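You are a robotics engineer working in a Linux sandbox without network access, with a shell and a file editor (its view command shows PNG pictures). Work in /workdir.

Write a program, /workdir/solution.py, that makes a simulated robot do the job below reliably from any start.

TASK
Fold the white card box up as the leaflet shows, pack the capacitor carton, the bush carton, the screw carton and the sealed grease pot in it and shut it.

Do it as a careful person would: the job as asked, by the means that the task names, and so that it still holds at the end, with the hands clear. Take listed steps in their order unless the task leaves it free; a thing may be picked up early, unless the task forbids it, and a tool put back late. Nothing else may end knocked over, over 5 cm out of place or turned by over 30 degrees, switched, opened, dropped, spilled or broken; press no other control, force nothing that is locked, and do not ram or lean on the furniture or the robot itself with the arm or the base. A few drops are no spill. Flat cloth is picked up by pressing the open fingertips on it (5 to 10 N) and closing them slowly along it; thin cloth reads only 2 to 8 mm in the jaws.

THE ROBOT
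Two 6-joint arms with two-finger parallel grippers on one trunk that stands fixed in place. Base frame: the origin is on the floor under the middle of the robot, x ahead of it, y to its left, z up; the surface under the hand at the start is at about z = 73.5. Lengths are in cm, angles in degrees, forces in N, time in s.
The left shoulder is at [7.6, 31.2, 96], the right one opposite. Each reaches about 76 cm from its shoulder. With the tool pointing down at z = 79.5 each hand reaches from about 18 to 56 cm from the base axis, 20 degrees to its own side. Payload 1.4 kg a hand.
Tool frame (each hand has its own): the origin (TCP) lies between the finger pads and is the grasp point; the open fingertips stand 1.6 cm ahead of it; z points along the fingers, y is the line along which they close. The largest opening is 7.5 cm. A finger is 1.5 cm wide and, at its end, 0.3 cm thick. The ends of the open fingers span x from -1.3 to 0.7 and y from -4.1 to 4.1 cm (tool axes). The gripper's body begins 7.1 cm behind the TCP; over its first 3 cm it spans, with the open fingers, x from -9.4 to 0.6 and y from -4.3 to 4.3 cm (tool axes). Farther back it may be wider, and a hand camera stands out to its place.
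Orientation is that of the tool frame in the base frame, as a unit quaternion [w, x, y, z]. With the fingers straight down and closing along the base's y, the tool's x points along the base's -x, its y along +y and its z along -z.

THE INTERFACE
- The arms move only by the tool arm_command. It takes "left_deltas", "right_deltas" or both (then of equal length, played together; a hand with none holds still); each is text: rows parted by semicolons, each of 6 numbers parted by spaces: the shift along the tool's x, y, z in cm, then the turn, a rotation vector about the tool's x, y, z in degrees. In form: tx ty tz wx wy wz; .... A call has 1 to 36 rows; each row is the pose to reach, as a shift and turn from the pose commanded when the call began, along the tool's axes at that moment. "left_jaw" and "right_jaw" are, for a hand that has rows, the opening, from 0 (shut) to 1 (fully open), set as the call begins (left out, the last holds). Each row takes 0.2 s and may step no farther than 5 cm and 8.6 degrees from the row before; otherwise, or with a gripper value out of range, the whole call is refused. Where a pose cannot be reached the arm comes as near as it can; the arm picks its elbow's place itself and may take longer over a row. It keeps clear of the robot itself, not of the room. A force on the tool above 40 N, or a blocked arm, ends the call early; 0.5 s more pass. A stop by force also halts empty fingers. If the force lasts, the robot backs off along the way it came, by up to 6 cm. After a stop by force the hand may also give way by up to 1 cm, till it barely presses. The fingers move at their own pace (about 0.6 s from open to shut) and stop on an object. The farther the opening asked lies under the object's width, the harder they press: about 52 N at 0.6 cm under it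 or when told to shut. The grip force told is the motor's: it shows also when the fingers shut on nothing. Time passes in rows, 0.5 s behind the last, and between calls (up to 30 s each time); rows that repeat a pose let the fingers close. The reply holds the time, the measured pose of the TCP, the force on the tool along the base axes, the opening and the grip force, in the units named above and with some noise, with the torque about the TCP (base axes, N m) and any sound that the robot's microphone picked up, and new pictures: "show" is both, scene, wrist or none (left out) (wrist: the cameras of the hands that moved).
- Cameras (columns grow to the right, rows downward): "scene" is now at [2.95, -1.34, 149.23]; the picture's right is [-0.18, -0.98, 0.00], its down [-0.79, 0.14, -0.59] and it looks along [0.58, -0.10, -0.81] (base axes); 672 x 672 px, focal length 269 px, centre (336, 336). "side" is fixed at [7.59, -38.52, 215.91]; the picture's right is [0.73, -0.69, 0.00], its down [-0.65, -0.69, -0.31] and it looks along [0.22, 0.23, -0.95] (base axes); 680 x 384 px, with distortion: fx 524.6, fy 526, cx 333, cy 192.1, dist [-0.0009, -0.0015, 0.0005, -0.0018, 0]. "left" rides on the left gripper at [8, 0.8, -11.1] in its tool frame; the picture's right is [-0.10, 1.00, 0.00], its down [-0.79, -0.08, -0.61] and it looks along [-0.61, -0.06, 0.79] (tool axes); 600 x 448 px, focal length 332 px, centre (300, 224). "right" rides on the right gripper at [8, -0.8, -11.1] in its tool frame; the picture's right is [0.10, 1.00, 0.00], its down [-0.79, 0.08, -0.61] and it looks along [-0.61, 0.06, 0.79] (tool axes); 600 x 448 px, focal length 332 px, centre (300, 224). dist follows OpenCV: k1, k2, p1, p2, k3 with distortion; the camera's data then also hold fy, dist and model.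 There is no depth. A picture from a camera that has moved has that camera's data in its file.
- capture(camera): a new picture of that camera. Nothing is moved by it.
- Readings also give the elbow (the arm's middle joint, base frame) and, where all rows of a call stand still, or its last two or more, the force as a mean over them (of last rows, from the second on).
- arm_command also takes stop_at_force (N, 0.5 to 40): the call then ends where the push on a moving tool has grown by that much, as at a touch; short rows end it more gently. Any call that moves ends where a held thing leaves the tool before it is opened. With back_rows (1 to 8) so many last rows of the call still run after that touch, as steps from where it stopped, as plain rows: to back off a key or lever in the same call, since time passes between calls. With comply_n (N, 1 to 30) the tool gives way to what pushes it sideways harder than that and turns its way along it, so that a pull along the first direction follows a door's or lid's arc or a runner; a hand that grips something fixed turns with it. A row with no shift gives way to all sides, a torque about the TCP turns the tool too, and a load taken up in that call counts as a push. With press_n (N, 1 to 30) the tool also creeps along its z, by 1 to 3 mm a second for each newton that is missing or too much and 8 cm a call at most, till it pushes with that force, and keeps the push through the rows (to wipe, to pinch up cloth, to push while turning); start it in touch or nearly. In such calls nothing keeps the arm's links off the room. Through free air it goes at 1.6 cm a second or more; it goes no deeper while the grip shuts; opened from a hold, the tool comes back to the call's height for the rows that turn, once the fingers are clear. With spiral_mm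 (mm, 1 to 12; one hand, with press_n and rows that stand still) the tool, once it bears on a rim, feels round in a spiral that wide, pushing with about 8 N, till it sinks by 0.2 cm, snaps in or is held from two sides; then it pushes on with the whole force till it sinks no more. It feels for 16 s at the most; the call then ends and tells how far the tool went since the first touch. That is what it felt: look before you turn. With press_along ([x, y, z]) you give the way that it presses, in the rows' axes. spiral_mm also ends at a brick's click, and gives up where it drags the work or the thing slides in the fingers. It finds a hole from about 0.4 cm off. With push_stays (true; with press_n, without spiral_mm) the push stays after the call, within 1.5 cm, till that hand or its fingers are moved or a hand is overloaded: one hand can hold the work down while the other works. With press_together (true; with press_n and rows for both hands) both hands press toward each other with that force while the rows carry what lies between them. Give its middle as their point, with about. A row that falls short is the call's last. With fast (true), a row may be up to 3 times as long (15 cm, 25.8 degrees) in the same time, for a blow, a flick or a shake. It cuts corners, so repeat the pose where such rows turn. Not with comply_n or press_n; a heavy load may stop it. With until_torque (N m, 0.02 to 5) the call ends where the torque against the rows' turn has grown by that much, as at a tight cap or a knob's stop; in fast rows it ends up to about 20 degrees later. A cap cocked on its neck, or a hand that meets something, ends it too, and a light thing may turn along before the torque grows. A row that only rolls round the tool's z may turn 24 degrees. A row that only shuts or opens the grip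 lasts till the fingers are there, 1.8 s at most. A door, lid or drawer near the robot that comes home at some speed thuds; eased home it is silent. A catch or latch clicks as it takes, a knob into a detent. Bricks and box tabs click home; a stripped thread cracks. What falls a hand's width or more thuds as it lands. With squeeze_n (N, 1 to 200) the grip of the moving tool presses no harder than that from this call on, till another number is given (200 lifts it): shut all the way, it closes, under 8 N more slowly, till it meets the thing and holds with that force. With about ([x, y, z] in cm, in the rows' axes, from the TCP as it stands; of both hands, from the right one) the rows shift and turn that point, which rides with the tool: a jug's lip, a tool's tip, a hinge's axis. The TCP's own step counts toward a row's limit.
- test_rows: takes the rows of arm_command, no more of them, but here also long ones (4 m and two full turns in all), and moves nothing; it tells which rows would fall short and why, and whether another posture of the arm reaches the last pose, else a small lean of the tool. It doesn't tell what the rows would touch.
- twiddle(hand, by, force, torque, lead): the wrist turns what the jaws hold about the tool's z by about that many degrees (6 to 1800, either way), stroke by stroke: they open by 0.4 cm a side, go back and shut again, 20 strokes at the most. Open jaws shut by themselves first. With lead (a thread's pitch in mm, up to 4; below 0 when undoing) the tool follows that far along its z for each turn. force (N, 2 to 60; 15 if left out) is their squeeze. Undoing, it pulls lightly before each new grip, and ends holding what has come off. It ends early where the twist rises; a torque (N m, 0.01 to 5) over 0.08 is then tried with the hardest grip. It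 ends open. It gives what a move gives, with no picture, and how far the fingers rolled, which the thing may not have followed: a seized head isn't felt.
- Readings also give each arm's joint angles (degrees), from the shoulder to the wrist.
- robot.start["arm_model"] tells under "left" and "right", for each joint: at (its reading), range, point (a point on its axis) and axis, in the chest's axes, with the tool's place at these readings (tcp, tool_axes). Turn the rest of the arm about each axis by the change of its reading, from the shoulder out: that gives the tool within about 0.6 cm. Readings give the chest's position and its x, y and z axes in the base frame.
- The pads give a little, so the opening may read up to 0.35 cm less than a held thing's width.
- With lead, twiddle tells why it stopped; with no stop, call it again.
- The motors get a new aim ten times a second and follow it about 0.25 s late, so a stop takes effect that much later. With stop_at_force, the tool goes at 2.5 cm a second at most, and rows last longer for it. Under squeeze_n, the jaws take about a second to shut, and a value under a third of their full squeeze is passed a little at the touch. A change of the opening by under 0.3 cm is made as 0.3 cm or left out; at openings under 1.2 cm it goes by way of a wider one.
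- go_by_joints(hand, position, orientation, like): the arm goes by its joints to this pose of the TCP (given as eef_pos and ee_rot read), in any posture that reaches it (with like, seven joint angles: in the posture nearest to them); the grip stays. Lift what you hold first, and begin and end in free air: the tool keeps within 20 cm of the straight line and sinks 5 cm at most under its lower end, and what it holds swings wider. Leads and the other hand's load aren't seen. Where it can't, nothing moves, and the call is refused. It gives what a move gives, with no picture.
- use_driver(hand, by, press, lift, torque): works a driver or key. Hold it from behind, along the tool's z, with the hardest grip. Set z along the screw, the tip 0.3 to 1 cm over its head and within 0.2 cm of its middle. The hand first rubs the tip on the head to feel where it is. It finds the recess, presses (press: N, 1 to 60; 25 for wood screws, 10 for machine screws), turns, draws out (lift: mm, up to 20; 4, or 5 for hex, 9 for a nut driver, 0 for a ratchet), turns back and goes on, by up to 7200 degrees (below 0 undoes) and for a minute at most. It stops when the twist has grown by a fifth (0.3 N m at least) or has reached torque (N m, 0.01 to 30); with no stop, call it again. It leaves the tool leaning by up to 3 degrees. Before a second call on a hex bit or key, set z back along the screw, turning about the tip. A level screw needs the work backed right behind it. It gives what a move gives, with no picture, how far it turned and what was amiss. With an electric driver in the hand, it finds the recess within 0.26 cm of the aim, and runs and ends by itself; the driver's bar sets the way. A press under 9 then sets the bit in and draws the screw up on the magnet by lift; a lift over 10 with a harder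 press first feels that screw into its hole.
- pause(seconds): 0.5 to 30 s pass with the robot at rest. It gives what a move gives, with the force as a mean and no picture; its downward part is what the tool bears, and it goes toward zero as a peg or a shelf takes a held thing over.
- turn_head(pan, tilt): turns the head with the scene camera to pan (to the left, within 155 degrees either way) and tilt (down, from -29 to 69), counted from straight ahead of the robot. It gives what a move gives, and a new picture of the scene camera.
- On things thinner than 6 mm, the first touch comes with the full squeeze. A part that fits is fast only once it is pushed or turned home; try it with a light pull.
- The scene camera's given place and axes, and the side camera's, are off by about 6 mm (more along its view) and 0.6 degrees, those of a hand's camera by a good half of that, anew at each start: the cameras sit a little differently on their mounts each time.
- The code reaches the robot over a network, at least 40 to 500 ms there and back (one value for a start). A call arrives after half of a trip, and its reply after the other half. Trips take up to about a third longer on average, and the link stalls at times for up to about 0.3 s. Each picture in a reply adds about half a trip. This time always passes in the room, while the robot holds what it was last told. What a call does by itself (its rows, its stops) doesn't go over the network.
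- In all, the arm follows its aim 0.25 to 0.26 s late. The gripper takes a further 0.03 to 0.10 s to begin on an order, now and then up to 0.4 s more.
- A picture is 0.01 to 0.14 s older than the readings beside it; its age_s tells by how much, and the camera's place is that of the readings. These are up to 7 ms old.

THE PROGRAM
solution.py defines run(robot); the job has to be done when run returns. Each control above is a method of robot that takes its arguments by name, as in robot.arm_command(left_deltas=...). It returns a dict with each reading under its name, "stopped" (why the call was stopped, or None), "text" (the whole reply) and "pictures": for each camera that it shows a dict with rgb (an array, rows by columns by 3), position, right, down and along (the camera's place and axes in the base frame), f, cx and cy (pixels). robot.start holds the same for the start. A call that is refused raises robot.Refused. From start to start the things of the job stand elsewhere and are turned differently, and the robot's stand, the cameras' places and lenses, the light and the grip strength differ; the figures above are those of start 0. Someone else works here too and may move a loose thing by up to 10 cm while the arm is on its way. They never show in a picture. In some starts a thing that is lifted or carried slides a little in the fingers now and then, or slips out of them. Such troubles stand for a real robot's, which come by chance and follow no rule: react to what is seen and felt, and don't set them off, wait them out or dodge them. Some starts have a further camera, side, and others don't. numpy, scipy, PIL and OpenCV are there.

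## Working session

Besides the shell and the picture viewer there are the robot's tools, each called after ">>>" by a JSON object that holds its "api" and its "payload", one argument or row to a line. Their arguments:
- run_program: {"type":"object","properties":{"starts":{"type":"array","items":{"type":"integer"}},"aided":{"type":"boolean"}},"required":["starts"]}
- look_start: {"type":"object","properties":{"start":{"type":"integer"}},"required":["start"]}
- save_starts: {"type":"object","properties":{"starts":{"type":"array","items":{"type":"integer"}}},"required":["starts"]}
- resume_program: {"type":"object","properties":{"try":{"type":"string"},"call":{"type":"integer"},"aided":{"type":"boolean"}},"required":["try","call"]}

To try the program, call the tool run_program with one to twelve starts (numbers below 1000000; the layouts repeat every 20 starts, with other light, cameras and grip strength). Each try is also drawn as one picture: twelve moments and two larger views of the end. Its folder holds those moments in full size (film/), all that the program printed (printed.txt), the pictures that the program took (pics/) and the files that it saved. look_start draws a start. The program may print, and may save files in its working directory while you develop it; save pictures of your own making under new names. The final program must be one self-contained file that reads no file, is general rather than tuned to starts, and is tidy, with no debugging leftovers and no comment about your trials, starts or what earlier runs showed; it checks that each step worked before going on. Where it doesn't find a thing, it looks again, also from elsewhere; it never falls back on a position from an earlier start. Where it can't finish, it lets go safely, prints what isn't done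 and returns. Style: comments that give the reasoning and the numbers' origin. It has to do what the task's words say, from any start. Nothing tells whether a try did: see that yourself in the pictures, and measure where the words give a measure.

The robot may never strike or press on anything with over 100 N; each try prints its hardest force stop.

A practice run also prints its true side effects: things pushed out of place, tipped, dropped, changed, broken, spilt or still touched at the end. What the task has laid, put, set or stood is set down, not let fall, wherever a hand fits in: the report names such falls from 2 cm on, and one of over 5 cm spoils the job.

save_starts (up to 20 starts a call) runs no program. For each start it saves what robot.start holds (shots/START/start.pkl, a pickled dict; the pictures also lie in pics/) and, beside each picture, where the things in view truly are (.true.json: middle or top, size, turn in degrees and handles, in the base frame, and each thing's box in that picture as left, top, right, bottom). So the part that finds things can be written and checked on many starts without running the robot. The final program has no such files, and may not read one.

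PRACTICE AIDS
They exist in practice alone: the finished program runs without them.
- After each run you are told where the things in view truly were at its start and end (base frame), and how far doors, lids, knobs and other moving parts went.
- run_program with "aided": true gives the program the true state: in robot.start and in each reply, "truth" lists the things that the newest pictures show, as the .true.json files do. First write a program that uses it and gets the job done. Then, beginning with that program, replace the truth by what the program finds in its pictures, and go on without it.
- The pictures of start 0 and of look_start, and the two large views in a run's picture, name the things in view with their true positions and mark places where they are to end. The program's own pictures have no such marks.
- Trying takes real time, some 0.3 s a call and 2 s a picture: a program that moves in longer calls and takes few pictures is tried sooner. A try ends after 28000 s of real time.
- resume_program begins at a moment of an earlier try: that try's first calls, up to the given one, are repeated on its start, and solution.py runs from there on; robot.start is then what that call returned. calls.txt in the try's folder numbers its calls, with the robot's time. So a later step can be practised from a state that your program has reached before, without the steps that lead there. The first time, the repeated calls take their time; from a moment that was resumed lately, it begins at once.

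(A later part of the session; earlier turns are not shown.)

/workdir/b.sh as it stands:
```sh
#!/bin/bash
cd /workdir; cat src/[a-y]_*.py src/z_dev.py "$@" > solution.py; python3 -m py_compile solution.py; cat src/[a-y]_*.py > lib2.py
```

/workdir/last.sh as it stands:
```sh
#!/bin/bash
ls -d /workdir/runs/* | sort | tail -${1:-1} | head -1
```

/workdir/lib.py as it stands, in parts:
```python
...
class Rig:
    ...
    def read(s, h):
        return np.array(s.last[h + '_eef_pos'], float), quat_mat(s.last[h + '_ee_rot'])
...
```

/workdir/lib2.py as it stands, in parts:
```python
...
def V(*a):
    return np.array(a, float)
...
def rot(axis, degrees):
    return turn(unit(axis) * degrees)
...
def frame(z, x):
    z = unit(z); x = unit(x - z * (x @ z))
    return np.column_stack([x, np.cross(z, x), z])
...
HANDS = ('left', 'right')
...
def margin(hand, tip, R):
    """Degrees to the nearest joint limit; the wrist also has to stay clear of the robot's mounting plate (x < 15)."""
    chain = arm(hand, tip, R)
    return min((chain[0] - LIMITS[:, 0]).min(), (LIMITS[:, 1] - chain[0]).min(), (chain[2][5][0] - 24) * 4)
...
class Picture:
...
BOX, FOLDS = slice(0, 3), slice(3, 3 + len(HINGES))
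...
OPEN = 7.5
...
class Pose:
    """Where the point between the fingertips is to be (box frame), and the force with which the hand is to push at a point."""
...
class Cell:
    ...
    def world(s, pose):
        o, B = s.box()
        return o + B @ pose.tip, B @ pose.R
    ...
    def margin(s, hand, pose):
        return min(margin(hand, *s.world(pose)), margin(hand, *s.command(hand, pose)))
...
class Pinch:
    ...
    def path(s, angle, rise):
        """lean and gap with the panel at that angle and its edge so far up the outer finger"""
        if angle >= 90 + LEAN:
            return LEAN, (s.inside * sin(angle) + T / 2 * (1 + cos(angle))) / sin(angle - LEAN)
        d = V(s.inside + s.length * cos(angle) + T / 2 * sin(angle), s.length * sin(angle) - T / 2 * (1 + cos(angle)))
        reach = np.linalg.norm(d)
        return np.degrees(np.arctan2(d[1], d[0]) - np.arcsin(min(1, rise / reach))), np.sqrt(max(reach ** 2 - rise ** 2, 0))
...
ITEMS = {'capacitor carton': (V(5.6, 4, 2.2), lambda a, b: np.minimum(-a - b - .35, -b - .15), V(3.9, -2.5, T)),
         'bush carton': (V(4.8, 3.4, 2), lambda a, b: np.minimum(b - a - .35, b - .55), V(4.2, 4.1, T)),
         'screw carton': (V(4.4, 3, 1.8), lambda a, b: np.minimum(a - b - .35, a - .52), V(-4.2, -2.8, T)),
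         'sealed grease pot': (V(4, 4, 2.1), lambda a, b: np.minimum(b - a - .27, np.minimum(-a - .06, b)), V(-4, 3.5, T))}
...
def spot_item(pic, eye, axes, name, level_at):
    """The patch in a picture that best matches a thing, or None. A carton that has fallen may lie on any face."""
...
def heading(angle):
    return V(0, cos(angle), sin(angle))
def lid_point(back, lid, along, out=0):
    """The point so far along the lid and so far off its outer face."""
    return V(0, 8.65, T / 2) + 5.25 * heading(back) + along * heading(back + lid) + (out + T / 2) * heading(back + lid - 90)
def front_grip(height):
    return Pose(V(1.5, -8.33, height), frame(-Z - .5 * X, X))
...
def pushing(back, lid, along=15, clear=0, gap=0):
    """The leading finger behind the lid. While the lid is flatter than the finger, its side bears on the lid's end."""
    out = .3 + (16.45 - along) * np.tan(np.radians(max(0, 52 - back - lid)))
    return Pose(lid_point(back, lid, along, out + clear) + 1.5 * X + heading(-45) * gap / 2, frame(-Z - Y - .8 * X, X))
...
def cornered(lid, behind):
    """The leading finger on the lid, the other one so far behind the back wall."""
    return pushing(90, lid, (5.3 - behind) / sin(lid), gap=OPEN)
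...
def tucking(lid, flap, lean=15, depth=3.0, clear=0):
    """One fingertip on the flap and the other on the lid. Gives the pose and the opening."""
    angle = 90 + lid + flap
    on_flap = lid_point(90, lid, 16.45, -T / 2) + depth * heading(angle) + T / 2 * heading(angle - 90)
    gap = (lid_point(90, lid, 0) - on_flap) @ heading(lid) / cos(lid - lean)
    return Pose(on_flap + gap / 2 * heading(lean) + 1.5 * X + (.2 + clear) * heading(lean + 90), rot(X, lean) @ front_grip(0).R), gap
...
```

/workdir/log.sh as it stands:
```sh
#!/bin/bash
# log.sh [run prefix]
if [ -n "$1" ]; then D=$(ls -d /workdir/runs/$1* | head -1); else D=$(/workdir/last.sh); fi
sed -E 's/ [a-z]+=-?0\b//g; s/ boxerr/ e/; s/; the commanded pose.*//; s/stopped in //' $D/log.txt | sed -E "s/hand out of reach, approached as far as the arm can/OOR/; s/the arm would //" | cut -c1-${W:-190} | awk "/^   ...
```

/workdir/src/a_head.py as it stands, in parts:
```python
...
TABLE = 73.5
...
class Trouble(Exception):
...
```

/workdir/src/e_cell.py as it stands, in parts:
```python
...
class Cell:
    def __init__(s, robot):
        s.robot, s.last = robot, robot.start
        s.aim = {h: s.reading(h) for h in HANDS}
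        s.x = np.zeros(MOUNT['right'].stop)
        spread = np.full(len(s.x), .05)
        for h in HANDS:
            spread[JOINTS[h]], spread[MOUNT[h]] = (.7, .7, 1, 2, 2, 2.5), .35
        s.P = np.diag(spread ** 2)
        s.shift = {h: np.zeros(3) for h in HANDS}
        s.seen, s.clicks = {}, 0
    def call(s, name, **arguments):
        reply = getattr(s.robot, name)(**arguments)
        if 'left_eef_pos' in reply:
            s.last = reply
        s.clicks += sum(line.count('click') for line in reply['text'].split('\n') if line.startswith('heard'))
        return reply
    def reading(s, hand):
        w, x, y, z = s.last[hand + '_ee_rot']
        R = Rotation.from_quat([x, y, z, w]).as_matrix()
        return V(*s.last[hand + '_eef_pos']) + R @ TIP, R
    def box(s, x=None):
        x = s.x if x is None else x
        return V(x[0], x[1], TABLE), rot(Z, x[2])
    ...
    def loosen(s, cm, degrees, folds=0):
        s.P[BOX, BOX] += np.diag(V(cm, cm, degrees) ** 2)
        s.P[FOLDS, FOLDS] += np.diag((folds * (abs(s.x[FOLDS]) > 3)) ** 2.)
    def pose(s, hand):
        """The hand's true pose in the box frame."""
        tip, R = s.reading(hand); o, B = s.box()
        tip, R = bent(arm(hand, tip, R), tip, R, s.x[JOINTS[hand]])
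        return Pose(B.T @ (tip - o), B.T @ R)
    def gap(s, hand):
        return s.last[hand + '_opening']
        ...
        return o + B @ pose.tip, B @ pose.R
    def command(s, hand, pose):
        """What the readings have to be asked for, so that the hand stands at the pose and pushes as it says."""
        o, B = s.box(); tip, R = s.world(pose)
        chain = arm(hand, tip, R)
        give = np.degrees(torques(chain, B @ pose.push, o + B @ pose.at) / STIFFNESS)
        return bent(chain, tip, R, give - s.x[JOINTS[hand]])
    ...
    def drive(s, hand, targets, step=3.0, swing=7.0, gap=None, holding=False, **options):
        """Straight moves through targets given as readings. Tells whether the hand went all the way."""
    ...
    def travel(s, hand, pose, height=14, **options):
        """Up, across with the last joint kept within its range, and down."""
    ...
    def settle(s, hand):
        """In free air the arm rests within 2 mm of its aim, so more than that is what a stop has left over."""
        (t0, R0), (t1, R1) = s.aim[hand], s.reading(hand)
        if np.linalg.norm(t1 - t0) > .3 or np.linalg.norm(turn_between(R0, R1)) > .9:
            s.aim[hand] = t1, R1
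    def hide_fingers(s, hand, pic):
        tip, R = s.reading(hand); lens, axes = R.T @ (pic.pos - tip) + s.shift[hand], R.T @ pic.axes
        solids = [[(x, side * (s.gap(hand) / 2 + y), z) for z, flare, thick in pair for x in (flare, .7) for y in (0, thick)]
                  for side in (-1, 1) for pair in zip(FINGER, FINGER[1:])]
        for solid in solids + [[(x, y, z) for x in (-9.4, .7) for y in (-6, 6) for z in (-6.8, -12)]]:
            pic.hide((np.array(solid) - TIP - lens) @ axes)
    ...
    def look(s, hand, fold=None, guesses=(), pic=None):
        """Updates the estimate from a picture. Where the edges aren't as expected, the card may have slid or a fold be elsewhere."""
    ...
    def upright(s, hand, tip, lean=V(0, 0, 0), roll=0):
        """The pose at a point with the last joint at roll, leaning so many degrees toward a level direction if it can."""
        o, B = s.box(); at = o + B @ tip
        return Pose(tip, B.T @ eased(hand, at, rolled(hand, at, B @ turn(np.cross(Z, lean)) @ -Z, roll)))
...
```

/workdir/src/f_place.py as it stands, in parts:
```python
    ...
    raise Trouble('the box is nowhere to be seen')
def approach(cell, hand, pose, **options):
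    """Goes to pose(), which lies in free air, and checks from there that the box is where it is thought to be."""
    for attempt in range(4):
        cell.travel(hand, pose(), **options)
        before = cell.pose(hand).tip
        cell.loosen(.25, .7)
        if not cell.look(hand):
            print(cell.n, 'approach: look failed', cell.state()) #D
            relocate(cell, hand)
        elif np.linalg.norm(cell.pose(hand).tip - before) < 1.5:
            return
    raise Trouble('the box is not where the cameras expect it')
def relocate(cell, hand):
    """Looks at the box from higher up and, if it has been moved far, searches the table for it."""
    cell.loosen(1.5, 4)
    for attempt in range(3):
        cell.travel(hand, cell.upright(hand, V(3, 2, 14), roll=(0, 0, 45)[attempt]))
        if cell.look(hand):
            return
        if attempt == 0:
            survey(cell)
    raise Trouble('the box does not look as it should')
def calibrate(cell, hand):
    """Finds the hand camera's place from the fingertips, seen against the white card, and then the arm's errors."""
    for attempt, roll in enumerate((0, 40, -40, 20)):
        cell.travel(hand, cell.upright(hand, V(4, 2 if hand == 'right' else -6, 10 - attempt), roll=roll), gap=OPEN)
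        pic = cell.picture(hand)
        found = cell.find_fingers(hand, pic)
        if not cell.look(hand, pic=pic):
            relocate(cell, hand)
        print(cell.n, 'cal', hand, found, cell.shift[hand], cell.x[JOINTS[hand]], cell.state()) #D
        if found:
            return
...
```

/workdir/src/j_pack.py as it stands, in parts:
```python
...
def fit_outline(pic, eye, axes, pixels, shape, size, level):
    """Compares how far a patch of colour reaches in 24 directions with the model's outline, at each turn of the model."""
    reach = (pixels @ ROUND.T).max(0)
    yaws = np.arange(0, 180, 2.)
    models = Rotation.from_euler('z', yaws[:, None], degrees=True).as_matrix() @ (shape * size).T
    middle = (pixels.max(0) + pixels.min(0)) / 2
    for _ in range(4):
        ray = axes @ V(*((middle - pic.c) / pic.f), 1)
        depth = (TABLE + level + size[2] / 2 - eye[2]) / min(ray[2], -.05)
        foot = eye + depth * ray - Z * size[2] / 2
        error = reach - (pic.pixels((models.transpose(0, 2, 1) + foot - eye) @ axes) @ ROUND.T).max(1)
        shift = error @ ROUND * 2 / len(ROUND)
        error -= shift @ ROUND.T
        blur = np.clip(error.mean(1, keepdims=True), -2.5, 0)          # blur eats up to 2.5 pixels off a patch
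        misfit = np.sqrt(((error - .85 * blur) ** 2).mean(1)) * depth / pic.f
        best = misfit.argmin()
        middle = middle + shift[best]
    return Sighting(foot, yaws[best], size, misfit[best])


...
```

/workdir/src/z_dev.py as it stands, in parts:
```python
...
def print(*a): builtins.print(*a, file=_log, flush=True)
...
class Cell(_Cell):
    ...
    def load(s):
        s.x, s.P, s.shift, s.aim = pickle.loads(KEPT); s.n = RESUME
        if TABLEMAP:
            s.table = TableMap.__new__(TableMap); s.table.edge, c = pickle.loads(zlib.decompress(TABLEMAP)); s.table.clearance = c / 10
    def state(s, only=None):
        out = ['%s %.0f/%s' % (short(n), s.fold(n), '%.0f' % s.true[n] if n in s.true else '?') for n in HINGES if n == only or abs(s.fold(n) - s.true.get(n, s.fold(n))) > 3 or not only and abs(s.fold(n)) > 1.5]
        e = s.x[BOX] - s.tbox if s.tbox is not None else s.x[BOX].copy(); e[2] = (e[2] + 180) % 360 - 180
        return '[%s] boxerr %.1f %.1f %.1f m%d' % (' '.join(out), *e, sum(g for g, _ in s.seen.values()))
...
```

```bash
cd /workdir && cat src/k_lid.py; ls -t exp | head -12; cat exp/l1.py; cat exp/p4.py
```

```text
def heading(angle):
    return V(0, cos(angle), sin(angle))
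def lid_point(back, lid, along, out=0):
    """The point so far along the lid and so far off its outer face."""
    return V(0, 8.65, T / 2) + 5.25 * heading(back) + along * heading(back + lid) + (out + T / 2) * heading(back + lid - 90)
def front_grip(height):
    return Pose(V(1.5, -8.33, height), frame(-Z - .5 * X, X))
def tell(cell, t, cam='scene'):
    cell.picture(cam); cell.keep()
    print(cell.n, t, 'R', cell.pose('right').tip, cell.force('right').round(), 'L', cell.pose('left').tip, cell.force('left').round(), 'box', cell.tbox - cell.x[BOX] + V(0, 0, 360),
          ' '.join('%s %.0f' % (short(n), cell.true.get(n, -1)) for n in ('back', 'lid', 'flap', 'near wing', 'far wing', 'near back', 'far back', 'top')))
def hold_front(cell):
    cell.travel('left', front_grip(8), height=12, gap=3.5, squeeze_n=30)
    cell.loosen(.3, 1); cell.look('left')
    cell.move('left', front_grip(2.5), step=1.5)
    cell.move('left', *[front_grip(2.5)] * 5, gap=0)
def free_front(cell):
    cell.move('left', *[front_grip(2.5)] * 3, front_grip(7.5), gap=2.6, step=1.5)
    cell.settle('left')
def lift_lid(cell):
    flap = cell.fold('flap')
    def grip(total, up=0):
        lid = min(total / 5, 11)
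        return Pose(lid_point(total - lid, lid, 16.4, -T / 2) + (1.3 + up) * heading(total + flap) - 1 * X, frame(-heading(total + flap) - .35 * X, X))
    cell.travel('right', grip(0, 5.5), gap=3, squeeze_n=15)
    cell.loosen(.2, .5); cell.look('right')
    cell.move('right', grip(0), step=1.5)
    cell.move('right', *[grip(0)] * 5, gap=0); tell(cell, 'gripped')
    print([round(cell.margin('right', grip(t))) for t in range(0, 110, 10)])
    cell.move('right', *[grip(t) for t in range(5, 81, 5)]); tell(cell, 'up')
    cell.move('right', *[grip(t) for t in range(75, 24, -5)]); tell(cell, 'down')
    cell.move('right', *[grip(25)] * 3, grip(25, 6), gap=4); cell.settle('right'); tell(cell, 'free')
    cell.expect('back', 21, 6); cell.expect('lid', 0, 2)
def pushing(back, lid, along=15, clear=0, gap=0):
    """The leading finger behind the lid. While the lid is flatter than the finger, its side bears on the lid's end."""
    out = .3 + (16.45 - along) * np.tan(np.radians(max(0, 52 - back - lid)))
    return Pose(lid_point(back, lid, along, out + clear) + 1.5 * X + heading(-45) * gap / 2, frame(-Z - Y - .8 * X, X))
def sweep_lid(cell):
    cell.travel('right', cell.upright('right', V(0, 22, 20)), height=20, gap=0)
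    print(cell.look('right'), cell.state(), cell.spread('back'))
    back = cell.fold('back') + cell.fold('lid')
    start = pushing(back, 0, clear=1.2); aside = start.tip + V(1, 4.5, 1.5)
    cell.travel('right', Pose(aside, start.R), height=10 + back / 3)
    cell.move('right', start); tell(cell, 'behind')
    cell.move('right', *[pushing(t * 6 / 7, t / 7) for t in np.linspace(back, 66, 7)], step=2); tell(cell, '66')
    cell.move('right', *[pushing(b, 10, a, gap=OPEN) for b, a in ((66, 14), (70, 13.5), (74, 12.5), (77, 11.5))], step=2, gap=OPEN); tell(cell, '87')
def cornered(lid, behind):
    """The leading finger on the lid, the other one so far behind the back wall."""
    return pushing(90, lid, (5.3 - behind) / sin(lid), gap=OPEN)
def lower_lid(cell):
    grip = cell.pose('left'); gap = 1.7
    def forked(lean, height, back=0):
        R = rot(X, lean) @ front_grip(0).R
        return Pose(V(1.5, grip.tip[1] - .5, height) + heading(lean) * gap / 2 + heading(lean + 90) * back, R)
    cell.move('left', *[forked(0, 2.5)] * 2, forked(0, 4.3), forked(18, 4.5), forked(35, 4.6), *[forked(48, 4.6)] * 2, gap=gap, step=1, swing=5); tell(cell, 'guide', 'left')
    cell.move('right', *[pushing(b, l, a, gap=OPEN) for b, l, a in ((84, 10, 10.5), (90, 12, 10), (90, 19, 9.3), (90, 26, 8.5), (90, 33, 7.5))], step=1); tell(cell, '123', 'left')
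    cell.move('right', cornered(40, 1.2), cornered(48, 1.2), cornered(56, 1.2), cornered(60, .6), cornered(60, -.3), step=.7); tell(cell, '60', 'left')
    cell.move('left', forked(48, 4.6, 2), forked(48, 4.6, 5), Pose(V(3, -14, 10), forked(40, 0).R), Pose(V(8, -13, 11), forked(25, 0).R), step=1.5); cell.settle('left')
    cell.expect('back', 90, 1); cell.expect('flap', cell.fold('flap'), 4); cell.expect('lid', 56, 8); cell.loosen(.6, 1.5)
    print(cell.look('left', 'flap'), cell.state(), cell.spread('lid'), cell.seen)
    tell(cell, 'seen', 'left')
def tucking(lid, flap, lean=15, depth=3.0, clear=0):
    """One fingertip on the flap and the other on the lid. Gives the pose and the opening."""
    angle = 90 + lid + flap
    on_flap = lid_point(90, lid, 16.45, -T / 2) + depth * heading(angle) + T / 2 * heading(angle - 90)
    gap = (lid_point(90, lid, 0) - on_flap) @ heading(lid) / cos(lid - lean)
    return Pose(on_flap + gap / 2 * heading(lean) + 1.5 * X + (.2 + clear) * heading(lean + 90), rot(X, lean) @ front_grip(0).R), gap
def shut_lid(cell):
    lid, flap = cell.fold('lid'), cell.fold('flap')
    pose, gap = tucking(lid, flap, 15, 3, 2.5)
    cell.move('left', Pose(V(8, -13, pose.tip[2] + 1), pose.R), Pose(pose.tip + Z, pose.R), pose, gap=5); tell(cell, 'above', 'left')
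    cell.move('left', tucking(lid, flap)[0], tucking((lid + 68) / 2, 72)[0], tucking(68, 76)[0], step=.7); tell(cell, 'down', 'left')
    push = V(0, 0, 0); stop = cell.world(cell.pose('right'))[0]; origin = cell.x[:2].copy()
    for lid, flap, lean, depth in ((68, 86, 15, 3), (68, 96, 15, 3), (69, 104, 15, 3), (70, 106, 16, 3), (72, 106, 18, 2.9), (75, 104, 21, 2.6), (78, 100, 24, 2.2)):
        pose, gap = tucking(lid, flap, lean, depth)
        for _ in range(2):
            push = cell.follow('left', pose, push, gap)
            cell.x[:2] = origin + (cell.world(cell.pose('right'))[0] - stop)[:2]
        tell(cell, 'tuck %d %d %.1f %s %s' % (lid, flap, gap, push.round(), pose.tip), 'left')
    def on_lid(lid, sink=0):
        return Pose(lid_point(90, lid, 13, .2 - sink) + 1.5 * X - heading(15) * OPEN / 2, tucking(0, 0)[0].R)
    cell.move('left', *[on_lid(79)] * 2, gap=OPEN); tell(cell, 'open', 'left')
    cell.move('left', on_lid(84), on_lid(90), step=.5); tell(cell, '90', 'left')
    press(cell, 'left', on_lid(90), 10); tell(cell, 'pressed', 'left')
    cell.move('left', on_lid(90, -1), on_lid(90, -6), step=.5); tell(cell, 'left off', 'left')
    pose = cell.pose('right'); cell.move('right', Pose(pose.tip + V(0, 3, 3), pose.R), Pose(pose.tip + V(0, 8, 8), pose.R)); tell(cell, 'right off', 'left')
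    cell.call('pause', seconds=20); tell(cell, 'later', 'left')
i1.py
l1.py
w1.py
q3.py
p4.py
q1.py
q2.py
p6.py
cal.py
p3.py
p5.py
p2.py
def run(robot):
    c = Cell(robot); c.load(); c.allow = 2
    hold_front(c)
    lift_lid(c)
    sweep_lid(c)
    lower_lid(c)
    shut_lid(c)
def run(robot):
    c = Cell(robot); c.from_truth(); c.allow = 3; c.x[2] %= 360
    calibrate(c, 'right')
    place(c, V(42.5, -20, c.x[2]))
    c.travel('right', c.upright('right', V(0, 25, 12)))
    calibrate(c, 'left', V(3, -6, 10))
    c.travel('left', c.upright('left', V(5, -38, 16)))
    pinch_up(c, 'right', 'far', 82, 162)
    place(c, V(44, -18, 165))
    pinch_up(c, 'right', 'near', 82, 162)
    place(c, V(42, -20, 180)); c.keep()
    fold_ears(c); print(c.state())
    pinch_up(c, 'right', 'inner', 44, 98)
    square_wall(c, 'far'); square_wall(c, 'near')
    c.travel('right', c.upright('right', V(0, 4, 10))); c.loosen(.3, 1); c.look('right'); print(c.state())
    pinned = Pose(V(3.3, 2, T), frame(-Z - .42 * Y, X))
    pin(c, 'right', pinned); c.keep()
    raise_front(c)
    roll_front(c)
    press_home(c, pinned)
    c.travel('left', c.upright('left', V(5, -38, 16))); c.keep()
```

```bash
cd /workdir && W=210 ./log.sh 078_start8 | head -40
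```

```text
461 gripped R [-0.97 30.85  0.93] [ 1. -1. -1.] L [ 1.53 -8.35  2.47] [-2.  3.  0.] box [-0.17 -0.5  -0.99] back -0 lid 0 flap 62 nw 89 fw 92 nb 88 fb 90 top 80
[29, 37, 43, 47, 49, 50, 49, 45, 33, 23, -2]
463 up R [-1.14 12.25 21.82] [2. 3. 1.] L [ 1.54 -8.39  2.47] [-3.  3.  1.] box [-0.07 -0.5  -0.99] back -0 lid 12 flap 59 nw 89 fw 92 nb 88 fb 90 top 80
465 down R [-1.11 28.59  9.92] [ 6. -4.  0.] L [ 1.54 -8.36  2.46] [-1.  2.  0.] box [-0.07 -0.5  -0.99] back -0 lid -0 flap 62 nw 89 fw 92 nb 88 fb 90 top 80
467 free R [-0.84 28.7  15.76] [ 1. -1. -1.] L [ 1.54 -8.36  2.46] [-1.  1.  2.] box [-0.07 -0.5  -0.99] back -0 lid -0 flap 62 nw 89 fw 92 nb 88 fb 90 top 80
True [front 90/90 top 83/80 inner 180/180 back 24/-0 flap 63/62 near 88/89 nf 90/? nb 89/88 nw 89/89 far 89/89 ff 90/? fb 91/90 fw 92/92] e 0.1 0.4 0.8 m159 0.8965391913805038
472 behind R [ 1.49 28.34  5.99] [ 4. -5.  2.] L [ 1.6  -8.45  2.48] [-2.  4. -0.] box [-0.11 -0.4  -0.78] back -0 lid -0 flap 62 nw 89 fw 92 nb 88 fb 90 top 80
474 66 R [ 1.27 18.43 17.67] [-4.  5.  0.] L [ 1.6  -8.45  2.47] [-1.  1.  1.] box [-0.11 -0.4  -0.78] back -0 lid 6 flap 62 nw 89 fw 92 nb 88 fb 90 top 80
476 87 R [ 1.17 13.67 13.88] [-3.  5. -0.] L [ 1.6  -8.45  2.47] [-1.  0. -0.] box [-0.11 -0.4  -0.78] back 78 lid 9 flap 62 nw 89 fw 92 nb 88 fb 90 top 79
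478 guide R [ 1.18 13.66 13.88] [-1.  2. -0.] L [ 1.67 -8.81  4.75] [ 1. -1.  0.] box [-0.01 -0.2  -0.78] back 74 lid 7 flap 62 nw 89 fw 92 nb 89 fb 90 top 78
   ! 479 row 10 (left hand): the held thing left the tool
481 123 R [1.22 7.78 9.44] [-0.  3.  3.] L [ 1.62 -8.98  4.63] [-0. -1.  0.] box [ 0.39 -0.2   1.22] back 90 lid 27 flap 62 nw 89 fw 92 nb 90 fb 90 top 78
483 60 R [1.38 6.17 6.21] [-2.  3. -1.] L [ 1.53 -8.89  4.72] [ 1. -1.  0.] box [0.29 0.2  0.22] back 90 lid 57 flap 62 nw 89 fw 92 nb 90 fb 90 top 78
   ! 484 row 3 (left hand): the held thing left the tool
True [front 90/90 top 83/78 inner 180/179 back 91/90 lid 51/52 flap 61/62 near 89/89 nf 90/90 nb 89/90 nw 89/89 far 90/89 ff 90/? fb 91/90 fw 92/92] e 0.4 0.1 1.1 m102 2.0281426949781327 {'floor': (0, 0), 'fron
487 seen R [2.28 6.92 6.34] [-0.  2.  0.] L [  8.6  -12.15  11.02] [ 1. -3. -2.] box [-0.44 -0.1  -1.06] back 90 lid 52 flap 62 nw 89 fw 92 nb 90 fb 90 top 78
489 above R [2.3  6.87 6.41] [ 0.  1. -1.] L [ 1.66 -5.98 17.91] [0. 0. 3.] box [-0.44  0.1  -1.06] back 90 lid 51 flap 62 nw 89 fw 92 nb 90 fb 90 top 78
491 down R [2.3  6.87 6.41] [0. 0. 1.] L [ 1.55 -6.08 10.25] [-3.  4.  2.] box [-0.44 -0.7  -0.06] back 90 lid 68 flap 72 nw 89 fw 92 nb 90 fb 90 top 78
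494 tuck 68 86 5.2 [-1.  1. -0.] [ 1.5  -5.59  9.78] R [2.3  6.87 6.37] [-0.  2.  0.] L [ 1.65 -5.74  9.7 ] [-4.  8.  1.] box [-0.45 -0.87 -0.06] back 90 lid 70 flap 71 nw 89 fw 92 nb 90 fb 90 top 78
497 tuck 68 96 5.2 [-1.  1. -1.] [ 1.5  -5.1   9.58] R [2.3  6.87 6.33] [ 0.  2. -0.] L [ 1.52 -5.21  9.77] [ 5. -9. -0.] box [-0.37 -0.81 -1.06] back 89 lid 70 flap 80 nw 89 fw 92 nb 90 fb 90 top 78
500 tuck 69 104 5.2 [-1.  2. -1.] [ 1.5  -4.73  9.2 ] R [2.3  6.87 6.27] [1. 1. 1.] L [ 1.55 -4.91  9.22] [-2.  1.  1.] box [-0.42 -0.74 -1.06] back 87 lid 75 flap 84 nw 89 fw 92 nb 89 fb 90 top 78
503 tuck 70 106 5.2 [-1.  3. -1.] [ 1.5  -4.71  8.94] R [2.3  6.87 6.25] [1. 1. 0.] L [ 1.51 -4.75  8.93] [-2.  3. -0.] box [-0.33 -0.71 -1.06] back 86 lid 76 flap 87 nw 89 fw 92 nb 89 fb 89 top 78
506 tuck 72 106 5.0 [-1.  2. -1.] [ 1.5  -4.9   8.55] R [2.3  6.87 6.25] [0. 1. 0.] L [ 1.43 -4.85  8.54] [-3.  5. -0.] box [-0.33 -0.7  -1.06] back 86 lid 78 flap 91 nw 89 fw 92 nb 89 fb 89 top 78
509 tuck 75 104 4.6 [-1.  1. -1.] [ 1.5  -5.35  8.06] R [2.3  6.87 6.24] [ 0.  2. -0.] L [ 1.54 -5.1   8.1 ] [-3.  4.  1.] box [-0.33 -0.7  -1.06] back 86 lid 80 flap 92 nw 89 fw 92 nb 89 fb 89 top 78
512 tuck 78 100 4.0 [-1.  1. -2.] [ 1.5  -5.93  7.61] R [2.3  6.87 6.24] [ 0.  1. -1.] L [ 1.52 -5.81  7.76] [-2.  4.  1.] box [-0.53 -0.71 -1.06] back 87 lid 82 flap 92 nw 89 fw 92 nb 89 fb 89 top 78
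514 open R [2.3  6.87 6.24] [ 1. -0.  0.] L [ 1.54 -7.54  7.53] [ 3. -4. -0.] box [-0.53 -0.71 -1.06] back 87 lid 82 flap 92 nw 89 fw 92 nb 89 fb 89 top 78
516 90 R [2.31 6.86 6.24] [-0.  1.  0.] L [ 1.5  -7.79  5.02] [-0. -0.  3.] box [-0.53 -0.71 -1.06] back 88 lid 92 flap 88 nw 89 fw 92 nb 90 fb 90 top 78
520 pressed R [2.31 6.85 6.24] [-0.  0. -1.] L [ 1.82 -8.02  4.15] [ 3. -4.  6.] box [-0.73 -0.51 -1.06] back 88 lid 95 flap 85 nw 89 fw 92 nb 90 fb 90 top 78
522 left off R [2.31 6.85 6.24] [0. 0. 1.] L [ 1.69 -7.96 10.6 ] [ 1.  0. -2.] box [-0.73 -0.51 -1.06] back 88 lid 94 flap 85 nw 89 fw 92 nb 90 fb 90 top 78
524 right off R [ 2.4  14.8  14.13] [ 2. -3. -0.] L [ 1.68 -7.96 10.6 ] [-0.  0. -1.] box [-0.73 -0.51 -1.06] back 88 lid 94 flap 85 nw 89 fw 91 nb 90 fb 90 top 78
526 later R [ 2.4  14.85 14.17] [-0.  0. -1.] L [ 1.67 -7.9  10.73] [-1.  0. -1.] box [-0.73 -0.51 -1.06] back 88 lid 94 flap 85 nw 89 fw 91 nb 90 fb 90 top 78
```

```bash
cd /workdir && ./b.sh && cat > tmp/scan4.py <<'E'
exec(open('lib2.py').read())
class R0: 
    import pickle; start = pickle.load(open('shots/8/start.pkl','rb'))
c = Cell(R0)
def forked(lean, height, back=0):
    return Pose(V(1.5, -8.8, height) + heading(lean) * .85 + heading(lean + 90) * back, rot(X, lean) @ front_grip(0).R)
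def grip(total, flap=55):
    lid = min(total / 5, 11)
    return Pose(lid_point(total - lid, lid, 16.4, -T / 2) + 1.3 * heading(total + flap) - 1 * X, frame(-heading(total + flap) - .35 * X, X))
Rr = [grip(0), grip(40), grip(80), pushing(21,0), pushing(56,10), pushing(77,10,11.5,gap=OPEN), cornered(66,-.3)]
Ll = [front_grip(2.5), front_grip(8), forked(48,4.6), forked(48,4.6,5), Pose(V(8,-13,11), forked(25,0).R), tucking(60,55,15,3,2.5)[0], tucking(70,106)[0], tucking(78,100,24,2.2)[0]]
for yaw in (170, 180, 190):
  print('yaw', yaw)
  for x in (36, 38, 40, 42, 44, 46):
    row = []
    for y in (-20, -17, -14, -11, -8):
        c.x[BOX] = x, y, yaw
        r = [c.margin('right', p) for p in Rr]; l = [c.margin('left', p) for p in Ll]
        pk = min(max(min(margin('left', *c.world(Pose(pl + Z * h, rot(Z, a) @ frame(-Z - np.tan(np.radians(s)) * X, X)))) for h in (.7, 8.5)) for a in range(-180, 180, 30) for s in (15, 22)) for _, _, pl in ITEMS.values())
        row.append('R%3.0f(%d) L%3.0f(%d) P%3.0f' % (min(r), np.argmin(r), min(l), np.argmin(l), pk))
    print(x, ' | '.join(row))
E
python3 tmp/scan4.py
```

```text
yaw 170
36 R -6(3) L 15(4) P-55 | R -6(3) L 15(4) P-34 | R -6(3) L 15(4) P-15 | R -6(3) L 15(4) P 20 | R -6(3) L 15(4) P 30
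38 R  2(3) L 23(4) P-64 | R  2(3) L 23(4) P-44 | R  2(3) L 23(4) P-24 | R  2(3) L 23(4) P  3 | R -4(2) L 23(4) P 29
40 R 10(3) L 31(4) P-74 | R 10(3) L 31(4) P-53 | R  8(2) L 31(4) P-33 | R  2(2) L 31(4) P-14 | R -4(2) L 31(4) P 19
42 R 18(3) L 34(1) P-84 | R 14(2) L 39(4) P-63 | R  8(2) L 39(4) P-43 | R  1(2) L 39(4) P-24 | R -6(2) L 39(4) P -7
44 R 19(2) L 25(1) P-95 | R 13(2) L 41(1) P-74 | R  6(2) L 47(4) P-53 | R -0(2) L 47(4) P-35 | R -8(2) L 47(4) P-17
46 R 18(2) L 13(1) P-106 | R 12(2) L 33(1) P-85 | R  5(2) L 45(1) P-65 | R -2(2) L 51(5) P-46 | R-11(2) L 51(3) P-28
yaw 180
36 R 22(3) L -0(4) P-52 | R 22(3) L -0(4) P-32 | R 19(2) L -0(4) P-13 | R 13(2) L -0(4) P 22 | R  7(2) L -0(4) P 33
38 R 30(3) L  8(4) P-62 | R 26(2) L  8(4) P-41 | R 20(2) L  8(4) P-22 | R 14(2) L  8(4) P  6 | R  8(2) L  8(4) P 30
40 R 29(0) L 16(4) P-72 | R 27(2) L 16(4) P-51 | R 20(2) L 16(4) P-32 | R 14(2) L 16(4) P-14 | R  7(2) L 16(4) P 18
42 R 27(0) L 24(4) P-82 | R 27(2) L 24(4) P-62 | R 20(2) L 24(4) P-42 | R 14(2) L 24(4) P-24 | R  7(2) L 24(4) P -8
44 R 25(0) L 24(1) P-93 | R 26(2) L 32(4) P-73 | R 20(2) L 32(4) P-53 | R 13(2) L 32(4) P-35 | R  6(2) L 32(4) P-19
46 R 21(0) L 12(1) P-105 | R 25(2) L 33(1) P-84 | R 19(2) L 40(4) P-65 | R 11(2) L 40(4) P-47 | R  4(2) L 40(4) P-30
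yaw 190
36 R 17(0) L-14(4) P-50 | R 25(0) L-14(4) P-29 | R 32(2) L-14(4) P-10 | R 26(2) L-14(4) P 24 | R 19(2) L-14(4) P 34
38 R 13(0) L -6(4) P-59 | R 22(0) L -6(4) P-39 | R 30(0) L -6(4) P-20 | R 26(2) L -6(4) P 11 | R 20(2) L -6(4) P 32
40 R  7(0) L  2(4) P-69 | R 19(0) L  2(4) P-49 | R 27(0) L  2(4) P-29 | R 27(2) L  2(4) P-12 | R 20(2) L  2(4) P 21
42 R-12(0) L 10(4) P-80 | R 13(0) L 10(4) P-59 | R 23(0) L 10(4) P-40 | R 27(2) L 10(4) P-22 | R 20(2) L 10(4) P  1
44 R-24(0) L 18(1) P-91 | R -9(0) L 18(4) P-70 | R 18(0) L 18(4) P-51 | R 26(2) L 18(4) P-33 | R 20(2) L 18(4) P-16
46 R-37(0) L -2(1) P-102 | R-21(0) L 26(4) P-82 | R -7(0) L 26(4) P-63 | R 21(0) L 26(4) P-45 | R 18(2) L 26(4) P-28
```

```bash
cd /workdir
python3 - <<'E'
import re
def sub(f, a, b, n=1):
    s = open(f).read(); assert a in s, (f, a); open(f, 'w').write(s.replace(a, b, n))
# --- cell
sub('src/e_cell.py', "s.seen, s.clicks = {}, 0", "s.seen, s.clicks, s.laden = {}, 0, None")
sub('src/e_cell.py', """        reply = getattr(s.robot, name)(**arguments)
""", """        try:
            reply = getattr(s.robot, name)(**arguments)
        except s.robot.Refused as refusal:
            raise Trouble('the robot refused a call: %s' % refusal)
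""")
sub('src/e_cell.py', """    def command(s, hand, pose):""", """    def local(s, tip, R):
        o, B = s.box()
        return Pose(B.T @ (tip - o), B.T @ R)
    def command(s, hand, pose):""")
sub('src/e_cell.py', """        for solid in solids + [""", """        if s.laden == hand:
            solids.append([(x, y, z) for x in (-3.2, 3.2) for y in (-s.gap(hand) / 2, s.gap(hand) / 2) for z in (-.7, 2.7)])
        for solid in solids + [""")
# --- place
s = open('src/f_place.py').read()
a = s.index('def approach'); b = s.index('def relocate')
s = s[:a] + '''def approach(cell, hand, pose, **options):
    """Goes to pose(), which lies in free air, and checks from there that the box is where it is thought to be.
    If too little of it shows from there, a look from higher up has to do."""
    checked = False
    for attempt in range(4):
        cell.travel(hand, pose(), **options)
        before = cell.pose(hand).tip
        cell.loosen(.25, .7)
        if not cell.look(hand) and not checked:
            print(cell.n, 'approach: look failed', cell.state()) #D
            relocate(cell, hand)
            checked = True
        elif np.linalg.norm(cell.pose(hand).tip - before) < 1.5:
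            return
    raise Trouble('the box is not where the cameras expect it')
''' + s[b:]
s = s.replace("cell.travel(hand, cell.upright(hand, V(3, 2, 14), roll=(0, 0, 45)[attempt]))", "cell.travel(hand, cell.upright(hand, V(3, 0, 14), roll=(0, 0, 45)[attempt]))")
s = s.replace('''def calibrate(''', '''def let_go(cell):
    """Takes the load off both hands, opens them a little and draws them out along the fingers."""
    for hand in HANDS:
        tip, R = cell.reading(hand)
        if tip[2] < TABLE + 20:
            cell.drive(hand, [(tip, R)] * 3 + [(tip - 6 * R[:, 2], R)], gap=cell.gap(hand) + 2, step=1.5, squeeze_n=30)
            cell.settle(hand)
def calibrate(''')
open('src/f_place.py', 'w').write(s)
# --- pack
sub('src/j_pack.py', """        blur = np.clip(error.mean(1, keepdims=True), -2.5, 0)          # blur eats up to 2.5 pixels off a patch
        misfit = np.sqrt(((error - .85 * blur) ** 2).mean(1)) * depth / pic.f""", """        blur = np.clip(error.mean(1, keepdims=True), -2, 0)            # blur eats up to 2 pixels off a patch
        misfit = np.sqrt(((error - .85 * blur) ** 2).mean(1)) * depth / pic.f
        fit_outline.mean = error.mean(1)[misfit.argmin()] #D""")
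E
grep -n "is_raised" src/*.py; ls runs/079_start24/pics | head -30; cat tmp/it.py
```

```text
src/d_wroom.py:90:    def is_raised(self, xy):
src/j_pack.py:93:        return BOARD if self.cell.table.is_raised(foot[:2]) else 0
000_left.json
000_left.png
000_right.json
000_right.png
000_scene.json
000_scene.png
000_side.json
000_side.png
004_scene.json
004_scene.png
006_right.json
006_right.png
019_right.json
019_right.png
021_right.json
021_right.png
031_right.json
031_right.png
036_left.json
036_left.png
039_scene.json
039_scene.png
041_left.json
041_left.png
044_left.json
044_left.png
051_left.json
051_left.png
059_left.json
059_left.png
import sys,time; sys.path.append('/workdir')
import dev, glob
exec(open('/workdir/lib2.py').read())
for i in range(20):
    T_=dev.truth(i); out=[]
    for cam in ('left','scene'):
        pic=Picture(dev.load(glob.glob(f'/workdir/shots/{i}/pics/*{cam}.png')[0]))
        for n in ITEMS:
            s=spot_item(pic,pic.pos,pic.axes,n,lambda p:1.2)
            out.append('-'.ljust(21) if s is None else '%4.1f %3.0f m%.2f%s'%(np.linalg.norm((s.foot-T_[n]['centre'])[:2]),0 if 'pot' in n else (s.yaw-T_[n]['yaw']+90)%180-90,s.misfit,' ' if s.size[2]==ITEMS[n][0][2] else '!'))
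    print('%2d'%i,'|'.join(out))
```

```bash
cd /workdir && ./b.sh && cat > tmp/lv.py <<'E'
import sys; sys.path.append('/workdir')
import dev, glob, json
exec(open('/workdir/lib2.py').read())
_f = fit_outline; rec = []
def fit_outline(*a):
    s = _f(*a); s.mean = fit_outline.mean; return s
for r in sorted(glob.glob('runs/079*')):
    out = []
    for f in sorted(glob.glob(r + '/pics/*left.png'))[1:]:
        pic = Picture(dev.load(f))
        for n in ITEMS:
            s = spot_item(pic, pic.pos, pic.axes, n, lambda p: 1.2)
            if s and s.misfit < .12 and s.foot[1] > 5:
                s0 = spot_item(pic, pic.pos, pic.axes, n, lambda p: 0)
                out.append((s.mean, s0.mean, s.misfit, s0.misfit, pic.pos[2] - TABLE))
    o = np.array(out)
    if len(o): print(r[-7:], len(o), 'mean@1.2', np.percentile(o[:, 0], [0, 20, 50, 80, 100]).round(1), '@0', np.percentile(o[:, 1], [0, 50, 100]).round(1), 'misfit', np.median(o[:, 2]).round(2), np.median(o[:, 3]).round(2), 'h', np.median(o[:, 4]).round())
E
python3 tmp/lv.py
```

```text
start20 13 mean@1.2 [-2.8 -2.3 -1.9 -0.7  0.5] @0 [-1.3 -0.2  2.4] misfit 0.06 0.07 h 21.0
start24 30 mean@1.2 [-2.2 -2.  -0.6 -0.3 -0.2] @0 [0. 2. 3.] misfit 0.04 0.14 h 23.0
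start27 10 mean@1.2 [-3.6 -2.4 -2.2 -2.  -1. ] @0 [-0.9  0.2  1.5] misfit 0.05 0.06 h 21.0
start29 25 mean@1.2 [-1.5 -0.8 -0.3  0.2  0.7] @0 [0.1 2.  3. ] misfit 0.04 0.15 h 19.0
start32 19 mean@1.2 [-2.2 -1.1 -0.3 -0.   1.4] @0 [0.3 1.7 4.3] misfit 0.04 0.15 h 19.0
start33 15 mean@1.2 [-3.4 -2.1 -1.5 -1.1  0. ] @0 [-0.8  0.6  3. ] misfit 0.04 0.06 h 18.0
start37 32 mean@1.2 [-3.  -1.9 -1.6 -1.2 -0.4] @0 [-1.2  0.7  2.2] misfit 0.05 0.06 h 19.0
start38 19 mean@1.2 [-3.1 -0.8  0.1  1.1  1.5] @0 [0.2 2.1 4.4] misfit 0.05 0.18 h 20.0
```

```bash
cd /workdir && cat tmp/sv.py; python3 tmp/sv.py $(for r in runs/079*; do ls $r/pics/*scene.png | sed -n 2p; done)
```

```text
import sys,time; sys.path.append('/workdir')
import dev, glob
exec(open('/workdir/lib2.py').read())
def show(path,name,true=None,angles=None):
    c=dev.load(path); pic=Picture(c); angles=angles or dict.fromkeys(HINGES,0)
    t0=time.time(); m=TableMap(pic); box,con=m.find_card(angles); m.find_room(angles,box)
    print(name,box.round(1),round(con,2),'' if true is None else (box-true+V(0,0,180)).round(1)%V(999,999,360)-V(0,0,180) if 0 else np.round([*(box-true)[:2],(box[2]-true[2]+180)%360-180],1),np.round(m.edge,2),round(time.time()-t0,1))
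    t=dev.top(c,2,X=(9.5,89.5),Y=(-80.5,54.5)).copy(); ob=(m.clearance==0)[::-1,::-1]; t[ob]=t[ob]//2+np.uint8([120,0,0]); t[(abs(m.behind_edge(GRID_XY))<.3)[::-1,::-1]]=(0,255,0)
    for p in panel_corners(angles):
        q=p@rot(Z,box[2]).T+V(*box[:2],0); cv2.polylines(t,[np.c_[(54.5-q[:,1])*2,(89.5-q[:,0])*2].round().astype(np.int32)],True,(0,200,255))
    cv2.putText(t,name,(5,18),0,.6,(0,255,255),2); return t
if __name__=='__main__':
    ims=[]
    for f in sys.argv[1:]:
        if f.isdigit():
            T_=dev.truth(int(f))['white card box']; ims.append(show(glob.glob(f'/workdir/shots/{f}/pics/*scene.png')[0],f,V(*T_['centre'][:2],T_['yaw'])))
        else:
            k=f.split('start')[1].split('/')[0]; T_=dev.truth(int(k)%20)['white card box']; ims.append(show(f,k,V(*T_['centre'][:2],T_['yaw'])))
    dev.sheet(ims,'/workdir/tmp/a.png',cols=5)
20 [ 51. -22. 151.] 0.91 [ 0.1 -0.9  0. ] [31.  0.] 0.3
24 [ 32. -15. 182.] 0.85 [-0.1 -0.4  1. ] [22.5   0.15] 0.3
27 [ 45.  -11.5 192. ] 0.96 [-0.7 -0.2  0. ] [24.    0.07] 0.3
29 [ 41.5 -24.  218. ] 0.92 [1.2 0.7 0. ] [24.  0.] 0.3
32 [ 25.5 -16.  175. ] 0.59 [-0.4 -1.1  0. ] [20.5  -0.15] 0.3
33 [ 33.5  -4.  199. ] 0.79 [-0.3 -0.7  0. ] [21.5   0.15] 0.3
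37 [ 34.5  -6.5 174. ] 0.79 [ 1.3  1.1 -1. ] [20.  0.] 0.3
38 [ 48.5 -24.  218. ] 0.86 [ 0.3 -0.5  0. ] [31.  0.] 0.3
```

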